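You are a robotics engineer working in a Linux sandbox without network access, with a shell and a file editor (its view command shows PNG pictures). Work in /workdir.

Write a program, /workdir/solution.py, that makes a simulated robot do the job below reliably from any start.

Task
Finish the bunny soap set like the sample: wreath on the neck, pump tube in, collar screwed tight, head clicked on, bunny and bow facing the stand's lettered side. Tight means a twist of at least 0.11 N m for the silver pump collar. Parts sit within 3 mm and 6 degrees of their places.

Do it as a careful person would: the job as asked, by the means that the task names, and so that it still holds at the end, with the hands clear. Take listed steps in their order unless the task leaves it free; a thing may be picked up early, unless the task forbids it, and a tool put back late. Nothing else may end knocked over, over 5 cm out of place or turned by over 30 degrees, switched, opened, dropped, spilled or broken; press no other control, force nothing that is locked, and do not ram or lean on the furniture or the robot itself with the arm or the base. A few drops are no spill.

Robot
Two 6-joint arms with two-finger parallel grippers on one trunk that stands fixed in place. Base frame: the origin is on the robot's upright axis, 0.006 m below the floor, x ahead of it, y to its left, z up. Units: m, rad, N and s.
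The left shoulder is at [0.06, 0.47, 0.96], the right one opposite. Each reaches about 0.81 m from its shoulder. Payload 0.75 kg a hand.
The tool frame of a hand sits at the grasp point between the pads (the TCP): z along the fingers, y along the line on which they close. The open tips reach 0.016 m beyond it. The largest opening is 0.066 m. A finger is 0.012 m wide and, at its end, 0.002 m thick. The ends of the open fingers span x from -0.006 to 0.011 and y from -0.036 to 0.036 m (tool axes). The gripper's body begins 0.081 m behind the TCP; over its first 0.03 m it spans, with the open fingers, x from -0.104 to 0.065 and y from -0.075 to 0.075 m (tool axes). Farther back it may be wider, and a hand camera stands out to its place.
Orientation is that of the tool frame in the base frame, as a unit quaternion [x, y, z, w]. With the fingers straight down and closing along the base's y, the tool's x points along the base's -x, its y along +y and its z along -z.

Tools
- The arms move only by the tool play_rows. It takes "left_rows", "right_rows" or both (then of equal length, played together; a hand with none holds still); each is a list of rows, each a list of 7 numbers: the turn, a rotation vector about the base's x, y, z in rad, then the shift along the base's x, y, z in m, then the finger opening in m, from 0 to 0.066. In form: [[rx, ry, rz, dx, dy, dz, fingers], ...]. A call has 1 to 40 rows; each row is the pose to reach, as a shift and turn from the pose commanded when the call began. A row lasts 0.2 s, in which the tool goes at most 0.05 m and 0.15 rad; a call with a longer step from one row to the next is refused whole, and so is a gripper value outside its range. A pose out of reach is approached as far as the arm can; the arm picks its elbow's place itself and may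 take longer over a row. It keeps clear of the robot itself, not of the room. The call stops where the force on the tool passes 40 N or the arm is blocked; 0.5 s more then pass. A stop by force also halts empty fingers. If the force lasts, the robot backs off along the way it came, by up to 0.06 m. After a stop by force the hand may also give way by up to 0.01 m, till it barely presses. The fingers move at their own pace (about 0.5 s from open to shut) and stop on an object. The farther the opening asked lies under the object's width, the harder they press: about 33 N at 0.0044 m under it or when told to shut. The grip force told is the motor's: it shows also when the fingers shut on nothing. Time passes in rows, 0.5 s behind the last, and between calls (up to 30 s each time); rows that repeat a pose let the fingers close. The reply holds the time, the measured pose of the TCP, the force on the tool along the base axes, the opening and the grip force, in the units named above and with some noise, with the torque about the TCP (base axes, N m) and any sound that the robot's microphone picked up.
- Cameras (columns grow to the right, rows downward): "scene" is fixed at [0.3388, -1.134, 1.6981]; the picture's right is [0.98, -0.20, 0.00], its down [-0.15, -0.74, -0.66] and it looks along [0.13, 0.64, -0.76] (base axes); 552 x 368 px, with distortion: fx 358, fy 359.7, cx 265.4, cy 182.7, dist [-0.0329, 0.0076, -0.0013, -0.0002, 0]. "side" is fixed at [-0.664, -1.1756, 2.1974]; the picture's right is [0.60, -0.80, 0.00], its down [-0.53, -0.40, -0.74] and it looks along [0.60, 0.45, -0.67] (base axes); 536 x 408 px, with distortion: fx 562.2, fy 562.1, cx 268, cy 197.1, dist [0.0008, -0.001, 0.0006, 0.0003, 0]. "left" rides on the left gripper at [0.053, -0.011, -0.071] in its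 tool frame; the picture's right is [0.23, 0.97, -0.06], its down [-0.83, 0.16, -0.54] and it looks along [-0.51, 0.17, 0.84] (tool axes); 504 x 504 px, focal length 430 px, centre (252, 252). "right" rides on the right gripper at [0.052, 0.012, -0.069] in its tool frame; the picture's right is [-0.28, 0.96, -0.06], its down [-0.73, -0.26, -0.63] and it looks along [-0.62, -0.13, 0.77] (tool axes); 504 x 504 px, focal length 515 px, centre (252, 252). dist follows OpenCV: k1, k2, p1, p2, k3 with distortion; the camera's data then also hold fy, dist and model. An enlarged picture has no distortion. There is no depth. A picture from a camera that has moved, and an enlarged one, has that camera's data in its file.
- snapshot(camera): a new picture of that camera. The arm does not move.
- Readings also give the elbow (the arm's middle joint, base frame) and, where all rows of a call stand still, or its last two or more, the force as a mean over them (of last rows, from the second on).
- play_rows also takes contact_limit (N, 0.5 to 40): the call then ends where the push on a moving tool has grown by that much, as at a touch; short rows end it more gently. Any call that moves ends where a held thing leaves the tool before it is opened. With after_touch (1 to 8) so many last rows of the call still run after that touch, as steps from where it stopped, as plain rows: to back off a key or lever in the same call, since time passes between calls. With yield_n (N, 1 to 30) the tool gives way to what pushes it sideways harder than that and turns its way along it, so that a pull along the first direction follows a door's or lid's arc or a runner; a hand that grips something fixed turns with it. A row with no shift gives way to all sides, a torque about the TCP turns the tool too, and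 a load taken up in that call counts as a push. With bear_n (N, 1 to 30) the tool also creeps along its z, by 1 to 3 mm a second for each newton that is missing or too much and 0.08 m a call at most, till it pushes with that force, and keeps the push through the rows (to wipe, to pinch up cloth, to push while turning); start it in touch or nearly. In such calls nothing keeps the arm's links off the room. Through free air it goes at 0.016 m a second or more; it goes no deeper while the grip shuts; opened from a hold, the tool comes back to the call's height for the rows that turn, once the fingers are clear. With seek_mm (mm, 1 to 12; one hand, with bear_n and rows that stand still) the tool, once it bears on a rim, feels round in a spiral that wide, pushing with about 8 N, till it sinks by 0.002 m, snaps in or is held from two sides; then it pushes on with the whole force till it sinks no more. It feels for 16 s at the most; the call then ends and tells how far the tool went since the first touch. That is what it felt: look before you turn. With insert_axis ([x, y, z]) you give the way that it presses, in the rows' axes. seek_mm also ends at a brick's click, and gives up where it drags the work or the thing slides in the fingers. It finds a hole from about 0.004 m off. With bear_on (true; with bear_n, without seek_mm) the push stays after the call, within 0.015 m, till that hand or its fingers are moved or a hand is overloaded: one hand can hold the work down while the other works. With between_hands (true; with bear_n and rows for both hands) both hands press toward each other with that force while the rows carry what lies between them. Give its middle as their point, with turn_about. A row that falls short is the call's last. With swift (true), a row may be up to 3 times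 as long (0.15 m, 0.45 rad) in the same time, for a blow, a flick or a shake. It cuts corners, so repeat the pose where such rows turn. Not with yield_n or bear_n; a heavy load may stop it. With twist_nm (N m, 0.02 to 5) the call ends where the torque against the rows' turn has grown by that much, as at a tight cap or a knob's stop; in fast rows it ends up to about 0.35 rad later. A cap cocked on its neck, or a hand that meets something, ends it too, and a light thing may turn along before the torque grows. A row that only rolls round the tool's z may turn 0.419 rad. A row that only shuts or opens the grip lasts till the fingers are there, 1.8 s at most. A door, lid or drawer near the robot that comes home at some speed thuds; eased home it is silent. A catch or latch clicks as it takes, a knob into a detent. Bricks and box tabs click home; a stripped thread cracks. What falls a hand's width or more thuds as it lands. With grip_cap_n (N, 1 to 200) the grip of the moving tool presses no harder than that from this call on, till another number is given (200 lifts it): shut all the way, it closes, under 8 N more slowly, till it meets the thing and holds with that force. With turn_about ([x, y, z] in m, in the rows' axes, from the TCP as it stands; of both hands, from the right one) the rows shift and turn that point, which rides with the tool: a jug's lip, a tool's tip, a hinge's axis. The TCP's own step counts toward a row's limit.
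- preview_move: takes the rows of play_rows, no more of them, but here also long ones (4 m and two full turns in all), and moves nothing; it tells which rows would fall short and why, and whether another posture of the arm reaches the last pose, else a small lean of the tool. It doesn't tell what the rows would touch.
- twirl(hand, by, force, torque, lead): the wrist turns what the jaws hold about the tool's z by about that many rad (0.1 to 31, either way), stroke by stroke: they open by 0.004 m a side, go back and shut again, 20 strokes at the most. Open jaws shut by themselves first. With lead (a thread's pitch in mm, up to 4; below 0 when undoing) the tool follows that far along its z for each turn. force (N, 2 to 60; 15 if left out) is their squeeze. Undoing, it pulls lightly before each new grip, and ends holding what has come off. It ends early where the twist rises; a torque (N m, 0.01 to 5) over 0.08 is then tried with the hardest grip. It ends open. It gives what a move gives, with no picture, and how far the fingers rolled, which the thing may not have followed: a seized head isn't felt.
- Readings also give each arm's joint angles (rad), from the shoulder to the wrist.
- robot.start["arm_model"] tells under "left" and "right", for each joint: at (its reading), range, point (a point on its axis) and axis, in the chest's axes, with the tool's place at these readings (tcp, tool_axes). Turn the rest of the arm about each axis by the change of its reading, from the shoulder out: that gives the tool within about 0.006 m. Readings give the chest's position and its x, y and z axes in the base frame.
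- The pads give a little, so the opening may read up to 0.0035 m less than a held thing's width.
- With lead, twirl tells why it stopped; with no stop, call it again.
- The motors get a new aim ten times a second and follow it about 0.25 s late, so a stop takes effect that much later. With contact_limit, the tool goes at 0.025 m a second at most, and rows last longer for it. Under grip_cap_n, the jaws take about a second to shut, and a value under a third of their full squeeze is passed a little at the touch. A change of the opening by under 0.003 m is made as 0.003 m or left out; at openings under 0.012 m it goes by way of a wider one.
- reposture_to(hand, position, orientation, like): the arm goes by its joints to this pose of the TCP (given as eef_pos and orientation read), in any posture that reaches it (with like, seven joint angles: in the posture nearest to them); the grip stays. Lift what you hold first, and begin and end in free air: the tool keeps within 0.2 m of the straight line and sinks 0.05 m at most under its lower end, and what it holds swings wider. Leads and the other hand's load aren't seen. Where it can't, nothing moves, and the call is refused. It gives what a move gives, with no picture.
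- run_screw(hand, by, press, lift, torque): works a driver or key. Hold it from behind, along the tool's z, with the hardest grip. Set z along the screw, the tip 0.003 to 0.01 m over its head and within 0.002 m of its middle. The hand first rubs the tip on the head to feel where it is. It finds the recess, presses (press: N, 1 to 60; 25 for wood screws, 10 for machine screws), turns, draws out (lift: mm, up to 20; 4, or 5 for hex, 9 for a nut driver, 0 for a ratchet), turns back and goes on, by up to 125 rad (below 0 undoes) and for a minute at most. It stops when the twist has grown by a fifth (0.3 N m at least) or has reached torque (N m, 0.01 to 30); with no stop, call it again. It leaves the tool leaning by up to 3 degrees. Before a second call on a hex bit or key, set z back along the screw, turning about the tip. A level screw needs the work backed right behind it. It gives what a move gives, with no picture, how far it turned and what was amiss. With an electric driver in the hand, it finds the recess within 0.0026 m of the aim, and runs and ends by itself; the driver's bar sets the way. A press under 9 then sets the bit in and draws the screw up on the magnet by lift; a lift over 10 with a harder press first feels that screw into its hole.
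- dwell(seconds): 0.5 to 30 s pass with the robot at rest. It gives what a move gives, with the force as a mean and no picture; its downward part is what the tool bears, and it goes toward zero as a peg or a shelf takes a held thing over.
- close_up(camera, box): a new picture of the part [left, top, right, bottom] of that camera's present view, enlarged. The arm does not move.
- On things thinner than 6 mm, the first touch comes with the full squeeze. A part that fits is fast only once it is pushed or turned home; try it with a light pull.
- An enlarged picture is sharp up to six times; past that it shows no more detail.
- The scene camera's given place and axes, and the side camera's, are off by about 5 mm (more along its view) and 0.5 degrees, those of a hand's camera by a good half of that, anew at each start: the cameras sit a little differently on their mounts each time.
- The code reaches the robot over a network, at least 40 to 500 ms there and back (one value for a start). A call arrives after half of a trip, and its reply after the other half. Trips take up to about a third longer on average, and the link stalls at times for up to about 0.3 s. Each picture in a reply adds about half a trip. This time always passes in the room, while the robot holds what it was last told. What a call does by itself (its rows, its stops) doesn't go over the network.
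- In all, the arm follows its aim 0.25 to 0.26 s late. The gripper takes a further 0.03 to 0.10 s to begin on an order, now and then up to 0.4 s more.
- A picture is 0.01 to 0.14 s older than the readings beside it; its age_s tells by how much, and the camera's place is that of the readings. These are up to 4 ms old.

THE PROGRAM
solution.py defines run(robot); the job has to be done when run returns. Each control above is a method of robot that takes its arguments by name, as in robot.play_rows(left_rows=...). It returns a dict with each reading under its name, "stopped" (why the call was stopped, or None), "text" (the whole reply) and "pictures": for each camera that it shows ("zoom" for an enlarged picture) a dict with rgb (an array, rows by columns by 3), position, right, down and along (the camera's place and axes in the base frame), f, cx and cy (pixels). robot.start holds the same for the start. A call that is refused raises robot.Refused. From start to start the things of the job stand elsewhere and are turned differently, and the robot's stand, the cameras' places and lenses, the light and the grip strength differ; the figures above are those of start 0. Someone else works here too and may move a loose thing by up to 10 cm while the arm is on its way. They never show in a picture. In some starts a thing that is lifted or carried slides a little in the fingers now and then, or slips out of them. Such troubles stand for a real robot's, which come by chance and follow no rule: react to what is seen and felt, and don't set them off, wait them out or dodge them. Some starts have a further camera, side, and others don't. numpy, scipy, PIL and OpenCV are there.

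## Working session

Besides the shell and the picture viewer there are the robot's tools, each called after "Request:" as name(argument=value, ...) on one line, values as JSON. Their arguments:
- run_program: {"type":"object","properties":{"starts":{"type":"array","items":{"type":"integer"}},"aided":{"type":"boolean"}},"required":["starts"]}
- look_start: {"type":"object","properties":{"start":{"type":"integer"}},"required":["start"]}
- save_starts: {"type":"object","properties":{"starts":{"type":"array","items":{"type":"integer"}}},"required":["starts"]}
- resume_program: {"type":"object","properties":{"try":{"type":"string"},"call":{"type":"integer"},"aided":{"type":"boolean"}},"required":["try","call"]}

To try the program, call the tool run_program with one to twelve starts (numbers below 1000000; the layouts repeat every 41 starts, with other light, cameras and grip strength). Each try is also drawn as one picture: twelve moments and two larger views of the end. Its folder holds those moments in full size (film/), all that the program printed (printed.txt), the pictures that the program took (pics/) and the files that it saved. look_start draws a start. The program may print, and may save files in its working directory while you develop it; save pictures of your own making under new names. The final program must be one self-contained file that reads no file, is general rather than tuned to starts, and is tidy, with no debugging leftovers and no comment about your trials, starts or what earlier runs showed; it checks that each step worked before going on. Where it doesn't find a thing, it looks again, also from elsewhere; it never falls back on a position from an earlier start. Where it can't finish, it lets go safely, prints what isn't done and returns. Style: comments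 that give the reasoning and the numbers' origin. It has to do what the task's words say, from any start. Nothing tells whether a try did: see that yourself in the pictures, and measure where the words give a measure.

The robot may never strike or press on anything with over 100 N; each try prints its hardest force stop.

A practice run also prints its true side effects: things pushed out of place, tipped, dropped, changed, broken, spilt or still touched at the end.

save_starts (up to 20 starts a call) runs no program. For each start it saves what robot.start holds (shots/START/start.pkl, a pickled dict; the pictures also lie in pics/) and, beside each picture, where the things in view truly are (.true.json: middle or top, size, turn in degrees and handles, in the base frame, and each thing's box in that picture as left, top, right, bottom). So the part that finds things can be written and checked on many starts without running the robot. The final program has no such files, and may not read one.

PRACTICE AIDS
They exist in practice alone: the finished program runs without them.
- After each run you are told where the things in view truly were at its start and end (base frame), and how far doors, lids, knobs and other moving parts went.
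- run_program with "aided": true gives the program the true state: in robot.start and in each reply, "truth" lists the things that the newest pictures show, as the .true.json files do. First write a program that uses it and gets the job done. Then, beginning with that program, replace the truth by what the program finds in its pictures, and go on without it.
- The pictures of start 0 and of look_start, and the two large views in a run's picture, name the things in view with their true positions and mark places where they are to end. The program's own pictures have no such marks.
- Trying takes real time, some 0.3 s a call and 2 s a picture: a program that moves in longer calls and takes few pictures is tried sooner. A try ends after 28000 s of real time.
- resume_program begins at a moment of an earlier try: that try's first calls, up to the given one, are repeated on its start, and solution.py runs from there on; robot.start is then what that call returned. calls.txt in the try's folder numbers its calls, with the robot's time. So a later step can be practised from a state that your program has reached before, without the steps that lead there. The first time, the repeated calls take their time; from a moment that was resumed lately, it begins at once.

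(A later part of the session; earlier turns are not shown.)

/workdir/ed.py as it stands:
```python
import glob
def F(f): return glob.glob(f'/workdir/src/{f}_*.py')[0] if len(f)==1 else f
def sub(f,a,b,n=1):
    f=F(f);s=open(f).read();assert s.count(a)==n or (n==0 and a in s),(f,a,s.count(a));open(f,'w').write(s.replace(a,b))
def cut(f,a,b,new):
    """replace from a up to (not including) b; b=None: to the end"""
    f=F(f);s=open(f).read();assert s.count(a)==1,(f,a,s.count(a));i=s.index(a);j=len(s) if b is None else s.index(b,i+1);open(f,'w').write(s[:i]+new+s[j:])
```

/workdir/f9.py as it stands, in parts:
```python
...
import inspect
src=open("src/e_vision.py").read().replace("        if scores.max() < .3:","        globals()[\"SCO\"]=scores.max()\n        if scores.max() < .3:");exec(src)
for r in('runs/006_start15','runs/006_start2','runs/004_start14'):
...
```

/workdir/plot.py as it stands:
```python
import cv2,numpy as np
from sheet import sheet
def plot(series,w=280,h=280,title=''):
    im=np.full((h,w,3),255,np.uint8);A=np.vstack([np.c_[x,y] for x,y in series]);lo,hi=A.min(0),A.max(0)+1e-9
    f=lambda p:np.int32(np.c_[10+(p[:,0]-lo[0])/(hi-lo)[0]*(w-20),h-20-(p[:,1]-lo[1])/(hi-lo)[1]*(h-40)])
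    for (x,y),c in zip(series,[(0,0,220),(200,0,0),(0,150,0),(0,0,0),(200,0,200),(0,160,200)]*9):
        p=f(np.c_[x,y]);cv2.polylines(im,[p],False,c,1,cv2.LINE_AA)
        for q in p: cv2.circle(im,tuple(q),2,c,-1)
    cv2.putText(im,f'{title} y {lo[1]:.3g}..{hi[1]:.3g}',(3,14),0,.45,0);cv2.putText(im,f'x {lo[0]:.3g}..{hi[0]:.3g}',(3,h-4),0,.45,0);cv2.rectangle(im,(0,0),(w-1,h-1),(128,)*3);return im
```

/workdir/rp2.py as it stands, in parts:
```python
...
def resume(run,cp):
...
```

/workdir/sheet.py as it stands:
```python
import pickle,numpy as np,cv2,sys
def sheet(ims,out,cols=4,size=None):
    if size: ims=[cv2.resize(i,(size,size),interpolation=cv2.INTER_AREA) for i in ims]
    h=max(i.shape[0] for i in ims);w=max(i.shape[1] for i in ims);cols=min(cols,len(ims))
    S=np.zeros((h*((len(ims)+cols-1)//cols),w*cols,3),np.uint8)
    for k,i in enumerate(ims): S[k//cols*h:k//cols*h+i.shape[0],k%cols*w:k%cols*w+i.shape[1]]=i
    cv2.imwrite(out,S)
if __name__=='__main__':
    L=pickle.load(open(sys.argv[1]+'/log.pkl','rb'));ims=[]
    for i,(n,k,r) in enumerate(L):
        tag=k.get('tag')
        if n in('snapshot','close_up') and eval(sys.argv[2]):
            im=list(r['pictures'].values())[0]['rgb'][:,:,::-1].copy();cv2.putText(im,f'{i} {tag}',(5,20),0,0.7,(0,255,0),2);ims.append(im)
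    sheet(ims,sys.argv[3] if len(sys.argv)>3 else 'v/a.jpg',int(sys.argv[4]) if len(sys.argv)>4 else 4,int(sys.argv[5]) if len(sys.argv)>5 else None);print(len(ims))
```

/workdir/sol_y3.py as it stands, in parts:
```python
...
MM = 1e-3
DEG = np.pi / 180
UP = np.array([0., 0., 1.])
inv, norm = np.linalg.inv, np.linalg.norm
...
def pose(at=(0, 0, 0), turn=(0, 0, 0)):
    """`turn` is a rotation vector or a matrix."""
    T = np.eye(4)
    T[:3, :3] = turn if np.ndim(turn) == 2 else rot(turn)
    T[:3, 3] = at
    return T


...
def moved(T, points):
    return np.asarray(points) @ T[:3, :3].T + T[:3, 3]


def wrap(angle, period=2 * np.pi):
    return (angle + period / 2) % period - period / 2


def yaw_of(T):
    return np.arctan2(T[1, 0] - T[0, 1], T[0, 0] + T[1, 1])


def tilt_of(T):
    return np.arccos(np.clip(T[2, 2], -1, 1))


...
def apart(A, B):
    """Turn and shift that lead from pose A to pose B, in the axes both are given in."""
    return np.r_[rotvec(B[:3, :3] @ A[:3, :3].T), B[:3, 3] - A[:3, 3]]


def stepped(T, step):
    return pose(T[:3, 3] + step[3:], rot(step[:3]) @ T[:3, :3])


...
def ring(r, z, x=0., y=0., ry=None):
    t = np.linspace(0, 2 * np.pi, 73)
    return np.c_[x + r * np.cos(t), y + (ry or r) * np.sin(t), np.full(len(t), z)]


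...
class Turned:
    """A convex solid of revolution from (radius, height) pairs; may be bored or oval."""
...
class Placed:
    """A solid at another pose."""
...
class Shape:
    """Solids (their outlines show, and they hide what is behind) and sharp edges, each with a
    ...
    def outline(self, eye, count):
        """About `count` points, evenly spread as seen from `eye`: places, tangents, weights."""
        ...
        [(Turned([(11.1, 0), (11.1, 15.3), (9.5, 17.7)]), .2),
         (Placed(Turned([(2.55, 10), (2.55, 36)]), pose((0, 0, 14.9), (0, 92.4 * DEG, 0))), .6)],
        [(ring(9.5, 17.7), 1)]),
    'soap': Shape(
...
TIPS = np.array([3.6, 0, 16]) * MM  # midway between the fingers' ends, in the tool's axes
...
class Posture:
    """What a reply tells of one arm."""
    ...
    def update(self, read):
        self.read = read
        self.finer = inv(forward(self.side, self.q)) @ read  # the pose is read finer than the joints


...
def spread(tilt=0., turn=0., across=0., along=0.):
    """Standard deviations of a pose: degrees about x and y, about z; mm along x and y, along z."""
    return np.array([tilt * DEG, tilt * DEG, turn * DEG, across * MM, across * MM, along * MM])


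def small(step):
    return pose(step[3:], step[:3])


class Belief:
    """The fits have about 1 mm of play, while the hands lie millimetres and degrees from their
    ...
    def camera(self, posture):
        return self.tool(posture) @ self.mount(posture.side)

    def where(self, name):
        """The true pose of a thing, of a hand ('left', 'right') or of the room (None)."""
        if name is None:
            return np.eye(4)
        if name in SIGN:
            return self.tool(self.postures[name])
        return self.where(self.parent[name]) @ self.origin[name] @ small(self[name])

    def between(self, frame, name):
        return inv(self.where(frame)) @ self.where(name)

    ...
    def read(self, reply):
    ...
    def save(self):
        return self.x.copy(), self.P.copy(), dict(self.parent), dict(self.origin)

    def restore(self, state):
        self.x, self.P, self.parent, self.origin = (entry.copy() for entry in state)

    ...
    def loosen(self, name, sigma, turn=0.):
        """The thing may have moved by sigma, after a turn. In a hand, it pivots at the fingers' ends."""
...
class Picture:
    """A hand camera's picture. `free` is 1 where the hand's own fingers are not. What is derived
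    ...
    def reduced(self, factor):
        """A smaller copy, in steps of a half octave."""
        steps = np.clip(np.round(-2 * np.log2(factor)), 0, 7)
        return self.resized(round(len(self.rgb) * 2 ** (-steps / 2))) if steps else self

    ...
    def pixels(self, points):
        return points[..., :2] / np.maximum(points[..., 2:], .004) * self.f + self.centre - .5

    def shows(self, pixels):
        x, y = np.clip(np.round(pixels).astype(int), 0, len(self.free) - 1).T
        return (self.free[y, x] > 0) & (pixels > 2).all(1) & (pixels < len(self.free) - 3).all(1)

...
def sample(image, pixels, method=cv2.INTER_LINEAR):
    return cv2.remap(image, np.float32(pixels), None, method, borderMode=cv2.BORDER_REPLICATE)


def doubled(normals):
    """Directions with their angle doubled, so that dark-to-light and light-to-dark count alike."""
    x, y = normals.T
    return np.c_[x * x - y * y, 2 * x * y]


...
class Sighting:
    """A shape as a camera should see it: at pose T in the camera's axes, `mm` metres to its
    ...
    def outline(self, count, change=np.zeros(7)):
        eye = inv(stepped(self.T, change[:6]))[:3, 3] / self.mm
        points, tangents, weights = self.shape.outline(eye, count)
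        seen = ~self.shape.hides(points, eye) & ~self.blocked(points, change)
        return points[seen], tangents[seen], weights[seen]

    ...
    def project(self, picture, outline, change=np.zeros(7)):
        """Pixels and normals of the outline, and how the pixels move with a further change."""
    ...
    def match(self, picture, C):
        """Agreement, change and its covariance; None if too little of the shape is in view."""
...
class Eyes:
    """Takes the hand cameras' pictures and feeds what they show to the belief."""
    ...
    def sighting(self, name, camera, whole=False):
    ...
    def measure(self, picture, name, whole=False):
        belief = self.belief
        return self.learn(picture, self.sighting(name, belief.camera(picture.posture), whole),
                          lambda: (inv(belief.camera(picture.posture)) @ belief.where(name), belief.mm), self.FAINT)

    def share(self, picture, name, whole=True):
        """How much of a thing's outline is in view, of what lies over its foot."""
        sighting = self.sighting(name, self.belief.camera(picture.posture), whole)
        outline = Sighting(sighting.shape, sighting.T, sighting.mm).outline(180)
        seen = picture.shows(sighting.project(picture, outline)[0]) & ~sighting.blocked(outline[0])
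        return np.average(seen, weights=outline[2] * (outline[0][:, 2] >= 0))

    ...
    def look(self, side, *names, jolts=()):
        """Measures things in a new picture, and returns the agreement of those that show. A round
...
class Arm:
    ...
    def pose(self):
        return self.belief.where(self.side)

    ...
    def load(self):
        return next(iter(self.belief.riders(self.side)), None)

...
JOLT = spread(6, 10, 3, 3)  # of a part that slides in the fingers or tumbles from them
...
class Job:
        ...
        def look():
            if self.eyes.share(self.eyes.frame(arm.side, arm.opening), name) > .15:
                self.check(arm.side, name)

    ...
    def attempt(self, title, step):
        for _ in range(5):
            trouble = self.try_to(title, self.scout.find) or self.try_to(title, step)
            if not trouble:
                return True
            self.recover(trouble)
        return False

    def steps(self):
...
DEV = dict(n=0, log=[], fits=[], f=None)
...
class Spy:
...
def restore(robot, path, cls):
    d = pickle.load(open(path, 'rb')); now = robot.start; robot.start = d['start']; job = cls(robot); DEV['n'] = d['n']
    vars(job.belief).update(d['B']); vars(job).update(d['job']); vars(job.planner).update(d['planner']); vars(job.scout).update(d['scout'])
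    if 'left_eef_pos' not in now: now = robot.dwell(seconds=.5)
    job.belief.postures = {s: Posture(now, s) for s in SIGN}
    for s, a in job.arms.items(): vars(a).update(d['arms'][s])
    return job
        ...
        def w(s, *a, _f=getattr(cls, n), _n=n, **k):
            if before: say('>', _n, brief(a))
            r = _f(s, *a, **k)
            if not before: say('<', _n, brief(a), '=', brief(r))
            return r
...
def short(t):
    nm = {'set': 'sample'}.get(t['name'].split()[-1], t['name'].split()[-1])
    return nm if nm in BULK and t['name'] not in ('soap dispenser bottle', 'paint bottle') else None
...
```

View /workdir/v/a.jpg

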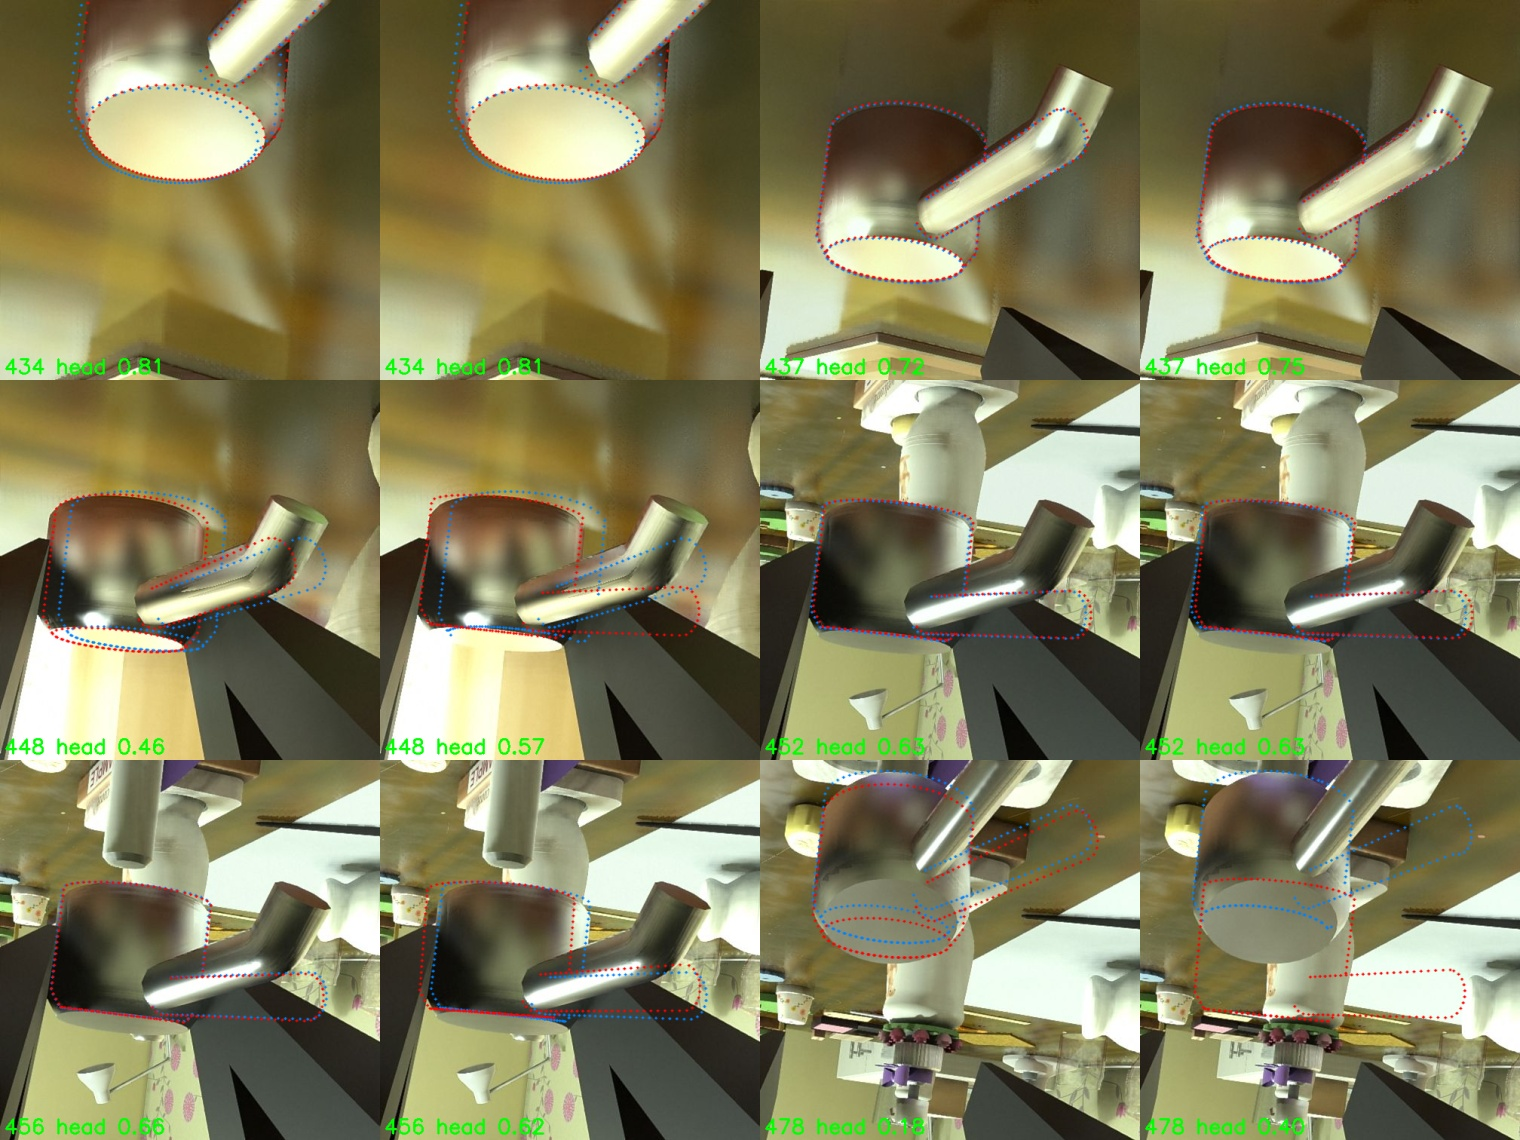

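```bash
cd /workdir && cat rp2.py lib.py; sed -n 60,221p src/a_geom.py
```

```text
# offline replay of a run from a checkpoint: replies come from the log, pictures from pics/
from lib import *
import json
exec(open('dev.py').read());checkpoint=lambda *a:None
class End(BaseException): pass
def load_pic(run,n,log):
    fs=[f for f in sorted(glob.glob(f'{run}/pics/*.png'),key=lambda f:int(f.split('/')[-1].split('_')[0])) if '/000_' not in f]
    f=fs[sum(l[0] in('snapshot','close_up') for l in log[:n])-1];d=json.load(open(f[:-3]+'json'));d['rgb']=cv2.imread(f)[:,:,::-1].copy();return {f[:-4].split('_')[-1]:d}
def resume(run,cp):
    d=pickle.load(open(f'{run}/log.pkl','rb'));log=d['log'];path=glob.glob(f'{run}/cp_{cp}*')[0];n0=pickle.load(open(path,'rb'))['n']
    class R:
        start=[d['start'],*[l[2] for l in log[:n0] if 'left_eef_pos' in l[2]]][-1]
        class Refused(Exception): pass
        def __getattr__(s,name):
            def f(**k):
                if DEV['n']>=len(log) or (log[DEV['n']][0]=='play_rows')!=(name=='play_rows'): raise End(DEV['n'])
                r=dict(log[DEV['n']][2]);DEV['n']+=1
                if name in('snapshot','close_up'): p=list(load_pic(run,DEV['n'],log).values())[0];r['pictures']={'zoom':p,k['camera']:p}
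                return r
            return f
    return restore(R(),path,Job),log
import os;os.environ['OMP_NUM_THREADS']='1'
import glob,pickle,sys,time
for f in sorted(glob.glob('/workdir/src/[a-z]_*.py')): exec(compile(open(f).read(),f,'exec'))
np.set_printoptions(precision=1,suppress=True,linewidth=200)
from sheet import sheet
from plot import plot


def yaw_of(T):
    return np.arctan2(T[1, 0] - T[0, 1], T[0, 0] + T[1, 1])


def tilt_of(T):
    return np.arccos(np.clip(T[2, 2], -1, 1))


def unit(v):
    return v / np.maximum(norm(v, axis=-1, keepdims=True), 1e-12)


def swing(a, b):
    """The smallest rotation that takes direction a to direction b."""
    axis = np.cross(a, b)
    return rot(unit(axis) * np.arctan2(norm(axis), np.dot(a, b)))


def apart(A, B):
    """Turn and shift that lead from pose A to pose B, in the axes both are given in."""
    return np.r_[rotvec(B[:3, :3] @ A[:3, :3].T), B[:3, 3] - A[:3, 3]]


def stepped(T, step):
    return pose(T[:3, 3] + step[3:], rot(step[:3]) @ T[:3, :3])


# ----------------------------------------------------------------------------------------------
# Shapes, in mm at nominal size: origin in the middle of the foot, z up, the front toward -y
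# ----------------------------------------------------------------------------------------------

def ring(r, z, x=0., y=0., ry=None):
    t = np.linspace(0, 2 * np.pi, 73)
    return np.c_[x + r * np.cos(t), y + (ry or r) * np.sin(t), np.full(len(t), z)]


def rounded(half_x, half_y, r, z):
    t = np.linspace(0, np.pi / 2, 10)
    arcs = [np.c_[sx * (half_x - r) + r * np.cos(t + k * np.pi / 2),
                  sy * (half_y - r) + r * np.sin(t + k * np.pi / 2), np.full(len(t), z)]
            for k, (sx, sy) in enumerate([(1, 1), (-1, 1), (-1, -1), (1, -1)])]
    return np.vstack(arcs + [arcs[0][:1]])


def smooth(profile):
    r, z = np.transpose(profile)
    fine = np.interp(np.arange(0, len(z) - .99, 1 / 3), np.arange(len(z)), z)
    return np.c_[PchipInterpolator(z, r)(fine), fine]


SKIN = 0.2  # mm: an edge lies on its solid, and must not count as hidden by it


class Turned:
    """A convex solid of revolution from (radius, height) pairs; may be bored or oval."""

    def __init__(self, profile, bore=0., oval=1.):
        self.r, self.z = np.array(profile, float).T
        self.bore, self.oval = bore, oval
        self.points = np.vstack([ring(r, z, ry=r * oval) for r, z in profile])

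    def holds(self, points):
        x, y, z = np.moveaxis(points, -1, 0)
        r = np.hypot(x, y / self.oval)
        within = r < np.interp(z, self.z, self.r, 0, 0) - SKIN
        return within & (r > self.bore + SKIN) if self.bore else within


class Block:
    def __init__(self, half_x, half_y, bottom, top, r=1.):
        self.core, self.r, self.z = np.array([half_x - r, half_y - r]), r, (bottom, top)
        self.points = np.vstack([rounded(half_x, half_y, r, z) for z in self.z])

    def holds(self, points):
        out = norm(np.maximum(abs(points[..., :2]) - self.core, 0), axis=-1)
        return (out < self.r - SKIN) & (points[..., 2] > self.z[0]) & (points[..., 2] < self.z[1])


class Hull:
    """The convex solid round some points."""

    def __init__(self, *points):
        self.points = np.vstack(points)
        self.faces = np.unique(ConvexHull(self.points).equations.round(3), axis=0)

    def holds(self, points):
        return (points @ self.faces[:, :3].T + self.faces[:, 3]).max(-1) < -SKIN


class Placed:
    """A solid at another pose."""

    def __init__(self, solid, place):
        self.solid, self.back, self.points = solid, inv(place), moved(place, solid.points)

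    def holds(self, points):
        return self.solid.holds(moved(self.back, points))


class Shape:
    """Solids (their outlines show, and they hide what is behind) and sharp edges, each with a
    weight: 1 where the contrast is dependable, less where it comes and goes with the light."""

    def __init__(self, solids, edges=()):
        self.solids, self.edges = solids, edges
        self.spheres = [(s, *self.sphere(s.points)) for s, _ in solids]
        self.curves = [(s.points, w, True) for s, w in solids if w]
        self.curves += [(np.array(e, float), w, False) for e, w in edges]
        points = np.vstack([points for points, _, _ in self.curves])
        (self.middle, self.radius), self.top = self.sphere(points), points[:, 2].max()

    @staticmethod
    def sphere(points):
        middle = (points.min(0) + points.max(0)) / 2
        return middle, norm(points - middle, axis=1).max()

    @classmethod
    def joined(cls, *parts):
        """One shape out of (shape, pose) pairs."""
        return cls([(Placed(s, T), w) for shape, T in parts for s, w in shape.solids],
                   [(moved(T, e), w) for shape, T in parts for e, w in shape.edges])

    def outline(self, eye, count):
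        """About `count` points, evenly spread as seen from `eye`: places, tangents, weights."""
        toward = unit(self.middle - eye)
        side = unit(np.cross(toward, [.31, .77, .01]))
        axes = np.c_[side, np.cross(toward, side), toward]
        paths = []
        for points, weight, is_solid in self.curves:
            seen = (points - eye) @ axes
            flat = seen[:, :2] / np.maximum(seen[:, 2:], 1.)
            order = np.arange(len(points))
            if is_solid:
                order = cv2.convexHull(np.float32(flat * 1e3), returnPoints=False).ravel()
                order = np.r_[order, order[0]]
            run = np.r_[0, np.cumsum(norm(np.diff(flat[order], axis=0), axis=1) + 1e-12)]
            paths.append((points[order], run, weight))
        step = sum(run[-1] for _, run, _ in paths) / count
        rows = []
        for points, run, weight in paths:
            at = np.arange(step / 2, run[-1], step)
            k = np.searchsorted(run, at) - 1
            tangent = points[k + 1] - points[k]
            share = (at - run[k]) / (run[k + 1] - run[k])
            rows.append(np.c_[points[k] + tangent * share[:, None], tangent, 0 * at + weight])
        rows = np.vstack(rows)
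        return rows[:, :3], rows[:, 3:6], rows[:, 6]

    def hides(self, points, eye):
        hidden = np.zeros(len(points), bool)
        ray = unit(eye - points)
        for solid, middle, radius in self.spheres:
            along = np.sum((middle - points) * ray, 1)
            chord = np.sqrt(np.maximum(radius ** 2 - np.sum((middle - points) ** 2, 1) + along ** 2, 0))
            near, far = np.maximum(along - chord, .3), along + chord
            test = (far > near) & ~hidden
            if test.any():
                t = near[test, None] + (far - near)[test, None] * np.linspace(0, 1, 36) ** 1.6
                hidden[test] = solid.holds(points[test, None] + ray[test, None] * t[..., None]).any(1)
        return hidden
```

```bash
cd /workdir && mkdir -p ds && cat > ds.py <<'EOF'
# ds.py runs...: record each look of a replay (state, picture, names, jolts, truth)
import rp2;from rp2 import *
rp2.say=lambda *a:None;DEV['quiet']=True
for run in sys.argv[1:]:
    job,log=resume(run,'wreath');B=job.belief;out=[];last={}
    oc=job.eyes.close_up;ol=job.eyes.look
    def c(*a,**k):
        p=oc(*a,**k);last['p']=dict(jpg=cv2.imencode('.png',p.rgb)[1],f=p.f,centre=p.centre,free=np.packbits(p.free));last['B']=pickle.dumps({k:(v if k!='postures' else {s:vars(q) for s,q in v.items()}) for k,v in vars(B).items()});return p
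    def l(side,*names,jolts=()):
        r=ol(side,*names,jolts=jolts);T={}
        for e in log[:DEV['n']]:
            for t in e[2].get('truth') or []:
                if short(t): T[short(t)]=t
        out.append(dict(run=run[5:8]+'_'+run[14:],n=DEV['n'],side=side,names=names,jolts=jolts,truth=T,seen=r,by=traceback.extract_stack()[-2].name,**last));return r
    job.eyes.close_up=c;job.eyes.look=l
    try:
        for s in job.steps(): job.attempt(*s)
    except End as e: pass
    print(run,DEV['n'],len(log),len(out),flush=True);pickle.dump(out,open(f'ds/{run[5:]}.pkl','wb'))
EOF
(python3 ds.py runs/036_start13{4,0,6} > ds1.txt 2>&1 & python3 ds.py runs/036_start1{32,37,38,41} > ds2.txt 2>&1; wait); grep "^runs\|Error" ds1.txt ds2.txt; du -sh ds
```

```text
Still running in the background as job /tmp/bash_jobs.1000/2b79a888fc2d (pid 27407).
```

```bash
cd /workdir && cat /tmp/bash_jobs.1000/2b79a888fc2d/stdout; cat > dl.py <<'EOF'
from lib import *
def looks(pat='ds/*.pkl'):
    for f in sorted(glob.glob(pat)):
        yield from pickle.load(open(f,'rb'))
def setup(d):
    B=Belief.__new__(Belief);v=pickle.loads(d['B']);vars(B).update(v);B.postures={}
    for s,q in v['postures'].items(): B.postures[s]=Posture.__new__(Posture);vars(B.postures[s]).update(q)
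    E=Eyes.__new__(Eyes);E.belief=B;p=d['p']
    P=Picture(cv2.imdecode(p['jpg'],1),p['f'],p['centre'],B.postures[d['side']],np.unpackbits(p['free']).reshape(504,504));E.close_up=lambda *a,**k:P
    return B,E,P
EOF
cat > t22.py <<'EOF'
# fit the nozzle
from dl import *
from scipy.optimize import minimize
S=[]
for d in looks():
    if d['seen'].get('head',0)>.66 and not (d['run']=='036_134' and 445<d['n']<480):
        B,E,P=setup(d);E.look(d['side'],*d['names'],jolts=d['jolts'][:1]);s=E.sighting('head',B.camera(P.posture))
        k=P.f*B.mm/s.T[2,3]
        if k>3 and P.shows(P.pixels(moved(s.T,np.array([[38,0,8.]])*B.mm))).all():
            R=P.reduced(min(1,4/k));R.E=R.edges;S.append((R,s.T,B.mm,P))
pickle.dump([(R.E,R.f,R.centre,R.free,T,mm,P.rgb,P.f,P.centre) for R,T,mm,P in S],open('ds/nz.p','wb'));print(len(S))
EOF
time python3 t22.py
```

```text
ds1.txt:runs/036_start134 1037 1041 237
ds1.txt:runs/036_start130 644 649 86
ds1.txt:runs/036_start136 574 581 100
ds2.txt:runs/036_start132 623 630 124
ds2.txt:runs/036_start137 610 620 106
ds2.txt:runs/036_start138 507 515 100
ds2.txt:runs/036_start141 613 620 109
402M	ds
148
real	1m32.597s
user	1m29.001s
sys	0m3.174s
```

```bash
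cd /workdir && cat > t23.py <<'EOF'
from dl import *
from scipy.optimize import minimize
S=pickle.load(open('ds/nz.p','rb'))[::2]
def shape(p):
    r,z0,a,L,r2,xe,ze,b,L2=p
    tip=pose((xe,0,ze),(0,b*DEG,0))
    return Shape([(Turned([(11.1,0),(11.1,15.3),(9.5,17.7)]),0),(Placed(Turned([(r,10),(r,L)]),pose((0,0,z0),(0,a*DEG,0))),1),(Placed(Turned([(r2,0),(r2,L2)]),tip),1)],[(moved(tip,ring(r2,0)),.5)])
def pix(sh,s,f,c):
    g=Sighting(sh,s[4],s[5]);P=Picture(None,f,c,None,s[3]);o=g.outline(120);return P,g.project(P,o)[:2],o[2]
def score(p):
    sh=shape(p);t=0
    for s in S:
        P,(px,nr),w=pix(sh,s,s[1],s[2]);t+=np.sum(sample(s[0],px[None])[0]*doubled(nr),1)@w/w.sum()
    return -t/len(S)
p0=np.array([2.55,14.9,92.4,35,2.5,38.3,7.5,-30,7.5]);st=np.array([.2,.4,1,1,.2,.7,1,8,1])
r=minimize(score,p0,method='Nelder-Mead',options=dict(initial_simplex=np.vstack([p0,p0+np.diag(st)]),maxfev=450));print(score(p0),r.fun,r.x.round(2).tolist())
ims=[];sh=shape(r.x)
for s in S[::7][:10]:
    im=s[6][:,:,::-1].copy();px=pix(sh,s,s[7],s[8])[1][0]
    for q in px: cv2.circle(im,tuple((q*16).astype(int)),14,(0,0,255),-1,cv2.LINE_AA,4)
    c=px.mean(0);h=int(np.ptp(px,axis=0).max()*1.3);ims.append(cv2.getRectSubPix(im,(h,h),tuple(c.tolist())))
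sheet(ims,'v/a.jpg',5,280)
EOF
time python3 t23.py
```

```text
-0.5648115992498256 -0.60035730299805 [2.59, 14.92, 92.83, 34.95, 2.42, 38.28, 8.45, -42.31, 7.93]
real	0m22.137s
user	0m21.724s
sys	0m0.289s
```

View /workdir/v/a.jpg

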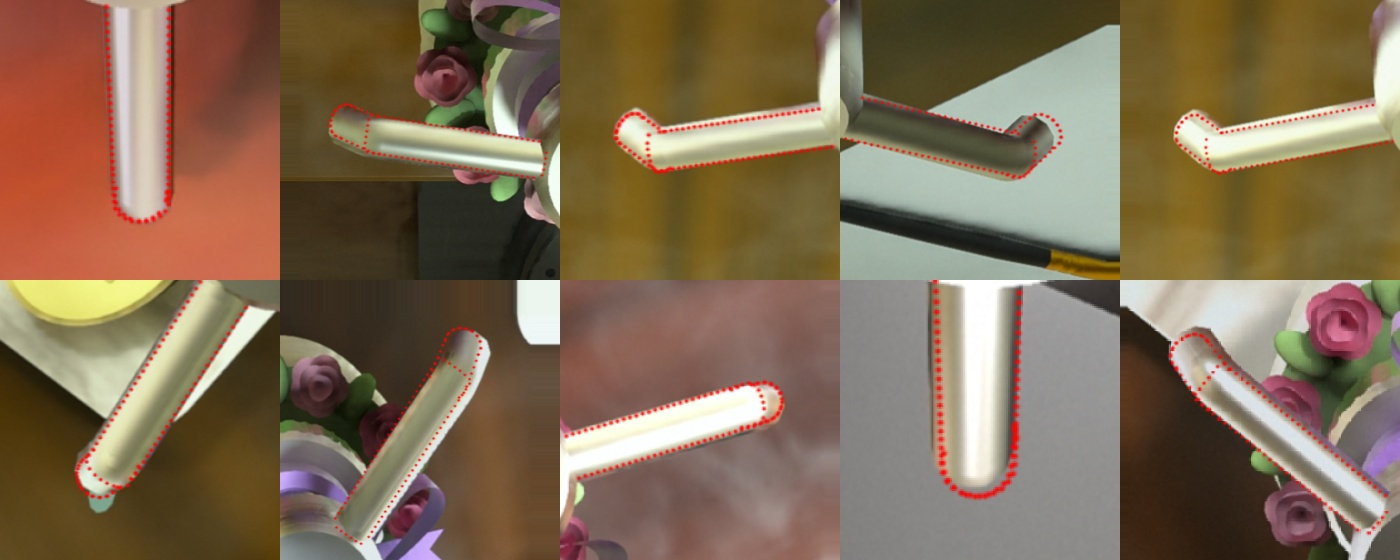

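```bash
cd /workdir && cat > t23.py <<'EOF'
from dl import *
from scipy.optimize import minimize
S=[list(s) for s in pickle.load(open('ds/nz.p','rb'))[::2]]
def shape(p):
    r,z0,a,L,r2,xe,ze,b,L2=p
    tip=pose((xe,0,ze),(0,b*DEG,0))
    return Shape([(Turned([(11.1,0),(11.1,15.3),(9.5,17.7)]),.3),(Placed(Turned([(r,10),(r,L)]),pose((0,0,z0),(0,a*DEG,0))),.6),(Placed(Turned([(r2,0),(r2,L2)]),tip),.6)],[(ring(9.5,17.7),1)])
def pix(sh,s,f,c):
    g=Sighting(sh,s[4],s[5]);P=Picture(None,f,c,None,s[3]);o=g.outline(240);return P,g.project(P,o)[:2],o[2]
def score(p):
    sh=shape(p);t=0
    for s in S:
        P,(px,nr),w=pix(sh,s,s[1],s[2]);t+=np.sum(sample(s[0],px[None])[0]*doubled(nr),1)@w/w.sum()
    return -t/len(S)
p=np.array([2.59,14.92,92.83,34.95,2.42,38.28,8.45,-42.31,7.93]);st=np.array([.2,.4,1,1,.2,.7,1,8,1])*.7
C=np.diag(np.r_[spread(1,2,.7,1),.005]**2)
for it in range(3):
    sh=shape(p)
    for s in S:
        P=Picture(s[6],s[7],s[8],None,cv2.resize(s[3],(504,504),interpolation=cv2.INTER_NEAREST));s[4]=stepped(s[4],Sighting(sh,s[4],s[5]).match(P,C)[1][:6])
    r=minimize(score,p,method='Nelder-Mead',options=dict(initial_simplex=np.vstack([p,p+np.diag(st)]),maxfev=400));print(score(p),r.fun,r.x.round(2).tolist());p=r.x
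EOF
time python3 t23.py
```

```text
-0.6964971605511614 -0.703017347315196 [2.64, 14.86, 92.95, 34.32, 2.47, 38.16, 8.58, -39.72, 8.22]
-0.7064179217657018 -0.7077472325899731 [2.66, 14.86, 93.06, 34.26, 2.45, 38.21, 8.53, -40.43, 8.28]
-0.7097860152402453 -0.7101612263082843 [2.68, 14.84, 93.03, 34.11, 2.5, 38.23, 8.54, -41.12, 8.35]
real	1m26.850s
user	1m26.509s
sys	0m0.339s
```

```bash
cd /workdir && python3 - <<'EOF'
from ed import *
sub('b', """         (Placed(Turned([(2.55, 10), (2.55, 36)]), pose((0, 0, 14.9), (0, 92.4 * DEG, 0))), .6)],
""", """         (Placed(Turned([(2.65, 10), (2.65, 34.1)]), pose((0, 0, 14.85), (0, 93 * DEG, 0))), .6),
         (Placed(Turned([(2.5, 0), (2.5, 8.3)]), pose((38.2, 0, 8.55), (0, -41 * DEG, 0))), .6)],
""")
EOF
cat > t24.py <<'EOF'
# calm vs jolt readings against truth for looks by `by`
from dl import *
by=sys.argv[1].split(',');part=int(sys.argv[2]);out=[]
def err(B,T,n):
    y=wrap(yaw_of(B.between('stand',n))-(T[n]['yaw']-T['stand']['yaw'])*DEG,np.pi if n=='soap' else 2*np.pi)/DEG*(n in('bow','head','soap'))
    return y,tilt_of(B.where(n))/DEG-T[n]['tilt']
for k,d in enumerate(d for d in looks() if d['by'] in by):
    if k%2!=part: continue
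    B,E,P=setup(d);calm=B.save();R=[];n=d['jolts'][0][0][0];n='head' if n=='bottle' and 'head' in d['names'] else n;e0=err(B,d['truth'],n)
    for jolt in [[],d['jolts'][0]]:
        B.restore(calm)
        for l in jolt: B.loosen(*l)
        seen={m:s for m in d['names'] if (s:=E.measure(P,m))}
        R.append((sum((s-E.FAINT)*E.share(P,m,whole=False) for m,s in seen.items())/np.sqrt(len(d['names'])),seen.get(n,0),*err(B,d['truth'],n),B.where(n)))
    a=apart(R[0][-1],R[1][-1]);out.append((d['run'],d['n'],n,e0,R[0][:4],R[1][:4],norm(a[:3])/DEG,norm(a[3:])*1e3))
pickle.dump(out,open(f'ds/r{part}.p','wb'))
EOF
cat > t25.py <<'EOF'
import pickle,numpy as np
O=sorted(pickle.load(open('ds/r0.p','rb'))+pickle.load(open('ds/r1.p','rb')));print(len(O))
for run,n,name,e0,c,j,a,s in O:
    if j[0]-c[0]>.02 and (a>2 or s>1.5) or np.hypot(*c[2:])>3.5: print(run[4:],n,name,f'gain {j[0]-c[0]:.2f} {c[1]:.2f}>{j[1]:.2f} {a:.0f}d {s:.0f}mm | prior {e0[0]:.0f},{e0[1]:.0f} calm {c[2]:.0f},{c[3]:.0f} jolt {j[2]:.0f},{j[3]:.0f}')
EOF
time (python3 t24.py check_load 0 & python3 t24.py check_load 1; wait); python3 t25.py
```

```text
210
132 431 head gain 0.29 0.00>0.67 14d 1mm | prior -1,-13 calm -1,-13 jolt -2,-1
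134 452 head gain -0.01 0.62>0.61 1d 0mm | prior -7,-7 calm -8,-7 jolt -7,-7
134 456 head gain 0.06 0.54>0.63 0d 0mm | prior -8,-9 calm -8,-8 jolt -8,-8
136 87 wreath gain 0.09 0.55>0.64 3d 0mm | prior 0,0 calm 0,1 jolt 0,0
138 411 soap gain 0.03 0.76>0.80 6d 2mm | prior 1,0 calm 1,1 jolt -2,5
141 98 wreath gain 0.18 0.53>0.72 3d 1mm | prior -0,-1 calm -0,-1 jolt -0,-1
141 352 bow gain 0.24 0.52>0.80 12d 0mm | prior 13,-1 calm 12,0 jolt 1,0
141 395 head gain 0.11 0.59>0.72 11d 0mm | prior -9,-0 calm -10,-1 jolt 1,-0
141 398 head gain 0.06 0.54>0.61 4d 1mm | prior -5,-2 calm -3,-1 jolt 1,-1
real	0m43.104s
user	1m24.811s
sys	0m0.394s
```

```bash
cd /workdir && cat > t26.py <<'EOF'
# recovery from synthetic slides: t26.py part [code]
from dl import *
import collections
part=int(sys.argv[1]);exec(sys.argv[2] if len(sys.argv)>2 else '');out=[]
L=[d for d in looks() if d['by']=='check_load' and not (d['run']=='036_134' and 449<d['n']<480)]
L=[d for k,d in enumerate(L) if d['names'] in(('head',),('bow',)) or k%3==0]
for k,d in enumerate(L):
    if k%2!=part: continue
    B,E,P=setup(d);n=d['jolts'][0][0][0];m='head' if 'head' in d['names'] else n;J=[[(n,JOLT)]];prior=B.save()
    s0=E.look(d['side'],*d['names'],jolts=J).get(m,0);ref=B.between(d['side'],m);own=B.between(d['side'],n);rng=np.random.default_rng(k)
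    for t in range(3):
        B.restore(prior);v=np.r_[0,rng.uniform(-10,10)*DEG*(t>0),rng.uniform(-14,14)*DEG,rng.uniform(-4,4)*MM*(t>1),0,rng.uniform(-4,4)*MM*(t>1)]
        B.origin[n]=pose(TIPS-UP*.004)@small(v)@pose(UP*.004-TIPS)@own@inv(small(B[n]));t0=time.process_time()
        s=E.look(d['side'],*d['names'],jolts=J).get(m,0);e=inv(ref)@B.between(d['side'],m)
        out.append((n+('H' if m!=n else ''),d['run'],d['n'],t,np.hypot(tilt_of(e),yaw_of(e)*(m in('bow','head','soap')))/DEG,norm(e[:3,3])*1e3,s0,s,time.process_time()-t0))
pickle.dump(out,open(f'ds/s{part}.p','wb'))
EOF
cat > t26.sh <<'EOF'
python3 t26.py 0 "$1" & python3 t26.py 1 "$1"; wait
python3 - <<'E'
import pickle,numpy as np
O=pickle.load(open('ds/s0.p','rb'))+pickle.load(open('ds/s1.p','rb'))
for n in sorted({o[0] for o in O}):
    A=np.array([o[4:] for o in O if o[0]==n]);bad=(A[:,0]>3)|(A[:,1]>1.5)
    print(n,len(A),'bad',bad.sum(),'>5d',(A[:,0]>5).sum(),'lower score',(bad&(A[:,3]<A[:,2]-.03)).sum(),f'cpu {A[:,4].mean():.2f}',end=' | ')
E
EOF
time bash t26.sh ""
```

```text
bottle 12 bad 5 >5d 0 lower score 4 cpu 0.53 | bottleH 33 bad 7 >5d 4 lower score 2 cpu 0.85 | bow 99 bad 8 >5d 5 lower score 6 cpu 0.32 | collar 24 bad 0 >5d 0 lower score 0 cpu 0.19 | head 78 bad 22 >5d 10 lower score 8 cpu 0.36 | soap 27 bad 2 >5d 2 lower score 2 cpu 0.29 | tube 36 bad 0 >5d 0 lower score 0 cpu 0.35 | wreath 21 bad 2 >5d 0 lower score 2 cpu 0.40 | 
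real	1m30.303s
user	2m52.492s
sys	0m0.293s
```

```bash
cd /workdir && cat >> dl.py <<'EOF'
def patch(*pairs):
    import lib
    s=open('src/e_vision.py').read()
    for a,b in zip(pairs[::2],pairs[1::2]): assert a in s,a;s=s.replace(a,b)
    g=dict(vars(lib));exec(s,g)
    for c in('Sighting','Eyes'):
        for k,v in vars(g[c]).items():
            if not k.startswith('__'): setattr(getattr(lib,c),k,v)
EOF
bash t26.sh "patch('1)), 60))','1)), 240))','-f[0])[:3]','-f[0])[:3+count//30]')"; echo; bash t26.sh "patch('1)), 60))','1)), 240))','-f[0])[:3]','-f[0])[:3+count//30]','merit - .03','merit - .015')"
```

```text
bottle 12 bad 2 >5d 0 lower score 2 cpu 0.73 | bottleH 33 bad 7 >5d 4 lower score 2 cpu 0.89 | bow 99 bad 8 >5d 5 lower score 6 cpu 0.35 | collar 24 bad 0 >5d 0 lower score 0 cpu 0.20 | head 78 bad 20 >5d 7 lower score 6 cpu 0.42 | soap 27 bad 2 >5d 2 lower score 2 cpu 0.30 | tube 36 bad 0 >5d 0 lower score 0 cpu 0.49 | wreath 21 bad 1 >5d 0 lower score 1 cpu 0.65 | 
bottle 12 bad 2 >5d 0 lower score 2 cpu 0.75 | bottleH 33 bad 4 >5d 4 lower score 1 cpu 0.92 | bow 99 bad 7 >5d 6 lower score 5 cpu 0.36 | collar 24 bad 0 >5d 0 lower score 0 cpu 0.20 | head 78 bad 17 >5d 6 lower score 5 cpu 0.43 | soap 27 bad 2 >5d 2 lower score 2 cpu 0.30 | tube 36 bad 0 >5d 0 lower score 0 cpu 0.51 | wreath 21 bad 1 >5d 0 lower score 1 cpu 0.64 | 
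```

```bash
cd /workdir && cat > t27.py <<'E'
import pickle,numpy as np
O=pickle.load(open('ds/s0.p','rb'))+pickle.load(open('ds/s1.p','rb'))
for o in sorted(O):
    if o[4]>4: print(o[0],o[1][4:],o[2],f't{o[3]} {o[4]:.0f}d {o[5]:.0f}mm {o[6]:.2f}>{o[7]:.2f}',end='; ')
E
python3 t27.py; echo; bash t26.sh "patch('min(4 * np.mean','min(25 * np.mean','1)), 60))','1)), 240))','-f[0])[:3]','-f[0])[:3+count//20]')"; echo; python3 t27.py
```

```text
bottleH 134 619 t0 9d 3mm 0.50>0.73; bottleH 134 619 t1 9d 6mm 0.50>0.74; bottleH 134 619 t2 8d 6mm 0.50>0.56; bottleH 137 557 t0 7d 4mm 0.56>0.51; bow 132 297 t2 15d 4mm 0.74>0.64; bow 132 300 t1 11d 4mm 0.76>0.63; bow 134 684 t0 6d 1mm 0.53>0.50; bow 134 684 t2 6d 2mm 0.53>0.52; bow 141 355 t2 5d 1mm 0.83>0.76; bow 141 362 t2 7d 1mm 0.76>0.69; head 130 378 t2 6d 3mm 0.79>0.79; head 130 381 t2 6d 3mm 0.62>0.62; head 132 381 t2 5d 2mm 0.80>0.77; head 132 431 t0 34d 0mm 0.67>0.65; head 136 379 t2 4d 2mm 0.64>0.60; head 136 383 t2 5d 4mm 0.67>0.66; head 137 418 t1 30d 1mm 0.71>0.70; head 138 343 t0 37d 0mm 0.74>0.76; soap 130 478 t1 9d 2mm 0.85>0.77; soap 141 458 t2 10d 2mm 0.91>0.77; 
bottle 12 bad 2 >5d 0 lower score 2 cpu 1.67 | bottleH 33 bad 5 >5d 4 lower score 2 cpu 2.09 | bow 99 bad 7 >5d 2 lower score 2 cpu 1.21 | collar 24 bad 0 >5d 0 lower score 0 cpu 0.70 | head 78 bad 18 >5d 7 lower score 2 cpu 1.32 | soap 27 bad 0 >5d 0 lower score 0 cpu 1.12 | tube 36 bad 2 >5d 0 lower score 1 cpu 1.35 | wreath 21 bad 0 >5d 0 lower score 0 cpu 1.44 | 
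bottle 130 103 t1 4d 9mm 0.55>0.44; bottleH 134 619 t0 12d 3mm 0.51>0.73; bottleH 134 619 t1 9d 5mm 0.51>0.73; bottleH 134 619 t2 8d 6mm 0.51>0.69; bottleH 136 522 t1 6d 1mm 0.64>0.53; bow 134 374 t1 5d 1mm 0.84>0.81; bow 134 684 t1 6d 2mm 0.53>0.53; bow 134 684 t2 6d 2mm 0.53>0.52; head 130 378 t2 5d 3mm 0.79>0.79; head 132 381 t0 4d 0mm 0.80>0.75; head 132 381 t2 4d 2mm 0.80>0.77; head 132 431 t0 33d 1mm 0.67>0.65; head 134 448 t2 9d 2mm 0.54>0.54; head 136 383 t1 5d 4mm 0.67>0.67; head 136 383 t2 5d 4mm 0.67>0.67; head 137 418 t1 30d 1mm 0.71>0.70; head 138 343 t0 38d 0mm 0.74>0.76; head 138 343 t2 39d 0mm 0.74>0.76; 
```

```bash
cd /workdir && cat > t28.py <<'EOF'
from dl import *
ims=[]
for d in looks():
    if f"{d['run'][4:]}/{d['n']}" in sys.argv[1:]:
        B,E,P=setup(d);r=E.look(d['side'],*d['names'],jolts=d['jolts']);im=P.rgb[:,:,::-1].copy();im[P.free==0]=im[P.free==0]//2+np.uint8([60,0,0])
        for n in r:
            s=E.sighting(n,B.camera(P.posture))
            for q in s.project(P,s.outline(200))[0]: cv2.circle(im,tuple(np.clip(q*16,-1e5,1e5).astype(int)),20,(0,0,255),-1,cv2.LINE_AA,4)
        cv2.putText(im,f"{d['run'][4:]}/{d['n']}",(5,495),0,.9,(0,255,0),2);ims.append(im)
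sheet(ims,'v/a.jpg',4,330)
EOF
python3 t28.py 132/431 137/418 138/343 136/383 130/378 132/381 134/619 134/684; grep -h "grasp (\w* head" runs/036*/dev.txt | cut -d' ' -f1,6 | xargs
```

```text
343 left/h0/p12/t0/c1.0) 362 left/h165/p-12/t0/c1.3) 362 right/h195/p0/t315/c0.0) 390 left/h345/p12/t0/c1.0) 408 left/h0/p0/t0/c4.9) 429 left/h195/p48/t0/c4.4) 358 left/h195/p-12/t0/c1.6) 365 right/h165/p0/t285/c0.0) 394 left/h345/p12/t0/c0.7) 321 left/h345/p12/t0/c1.0) 377 left/h345/p0/t0/c0.9)
```

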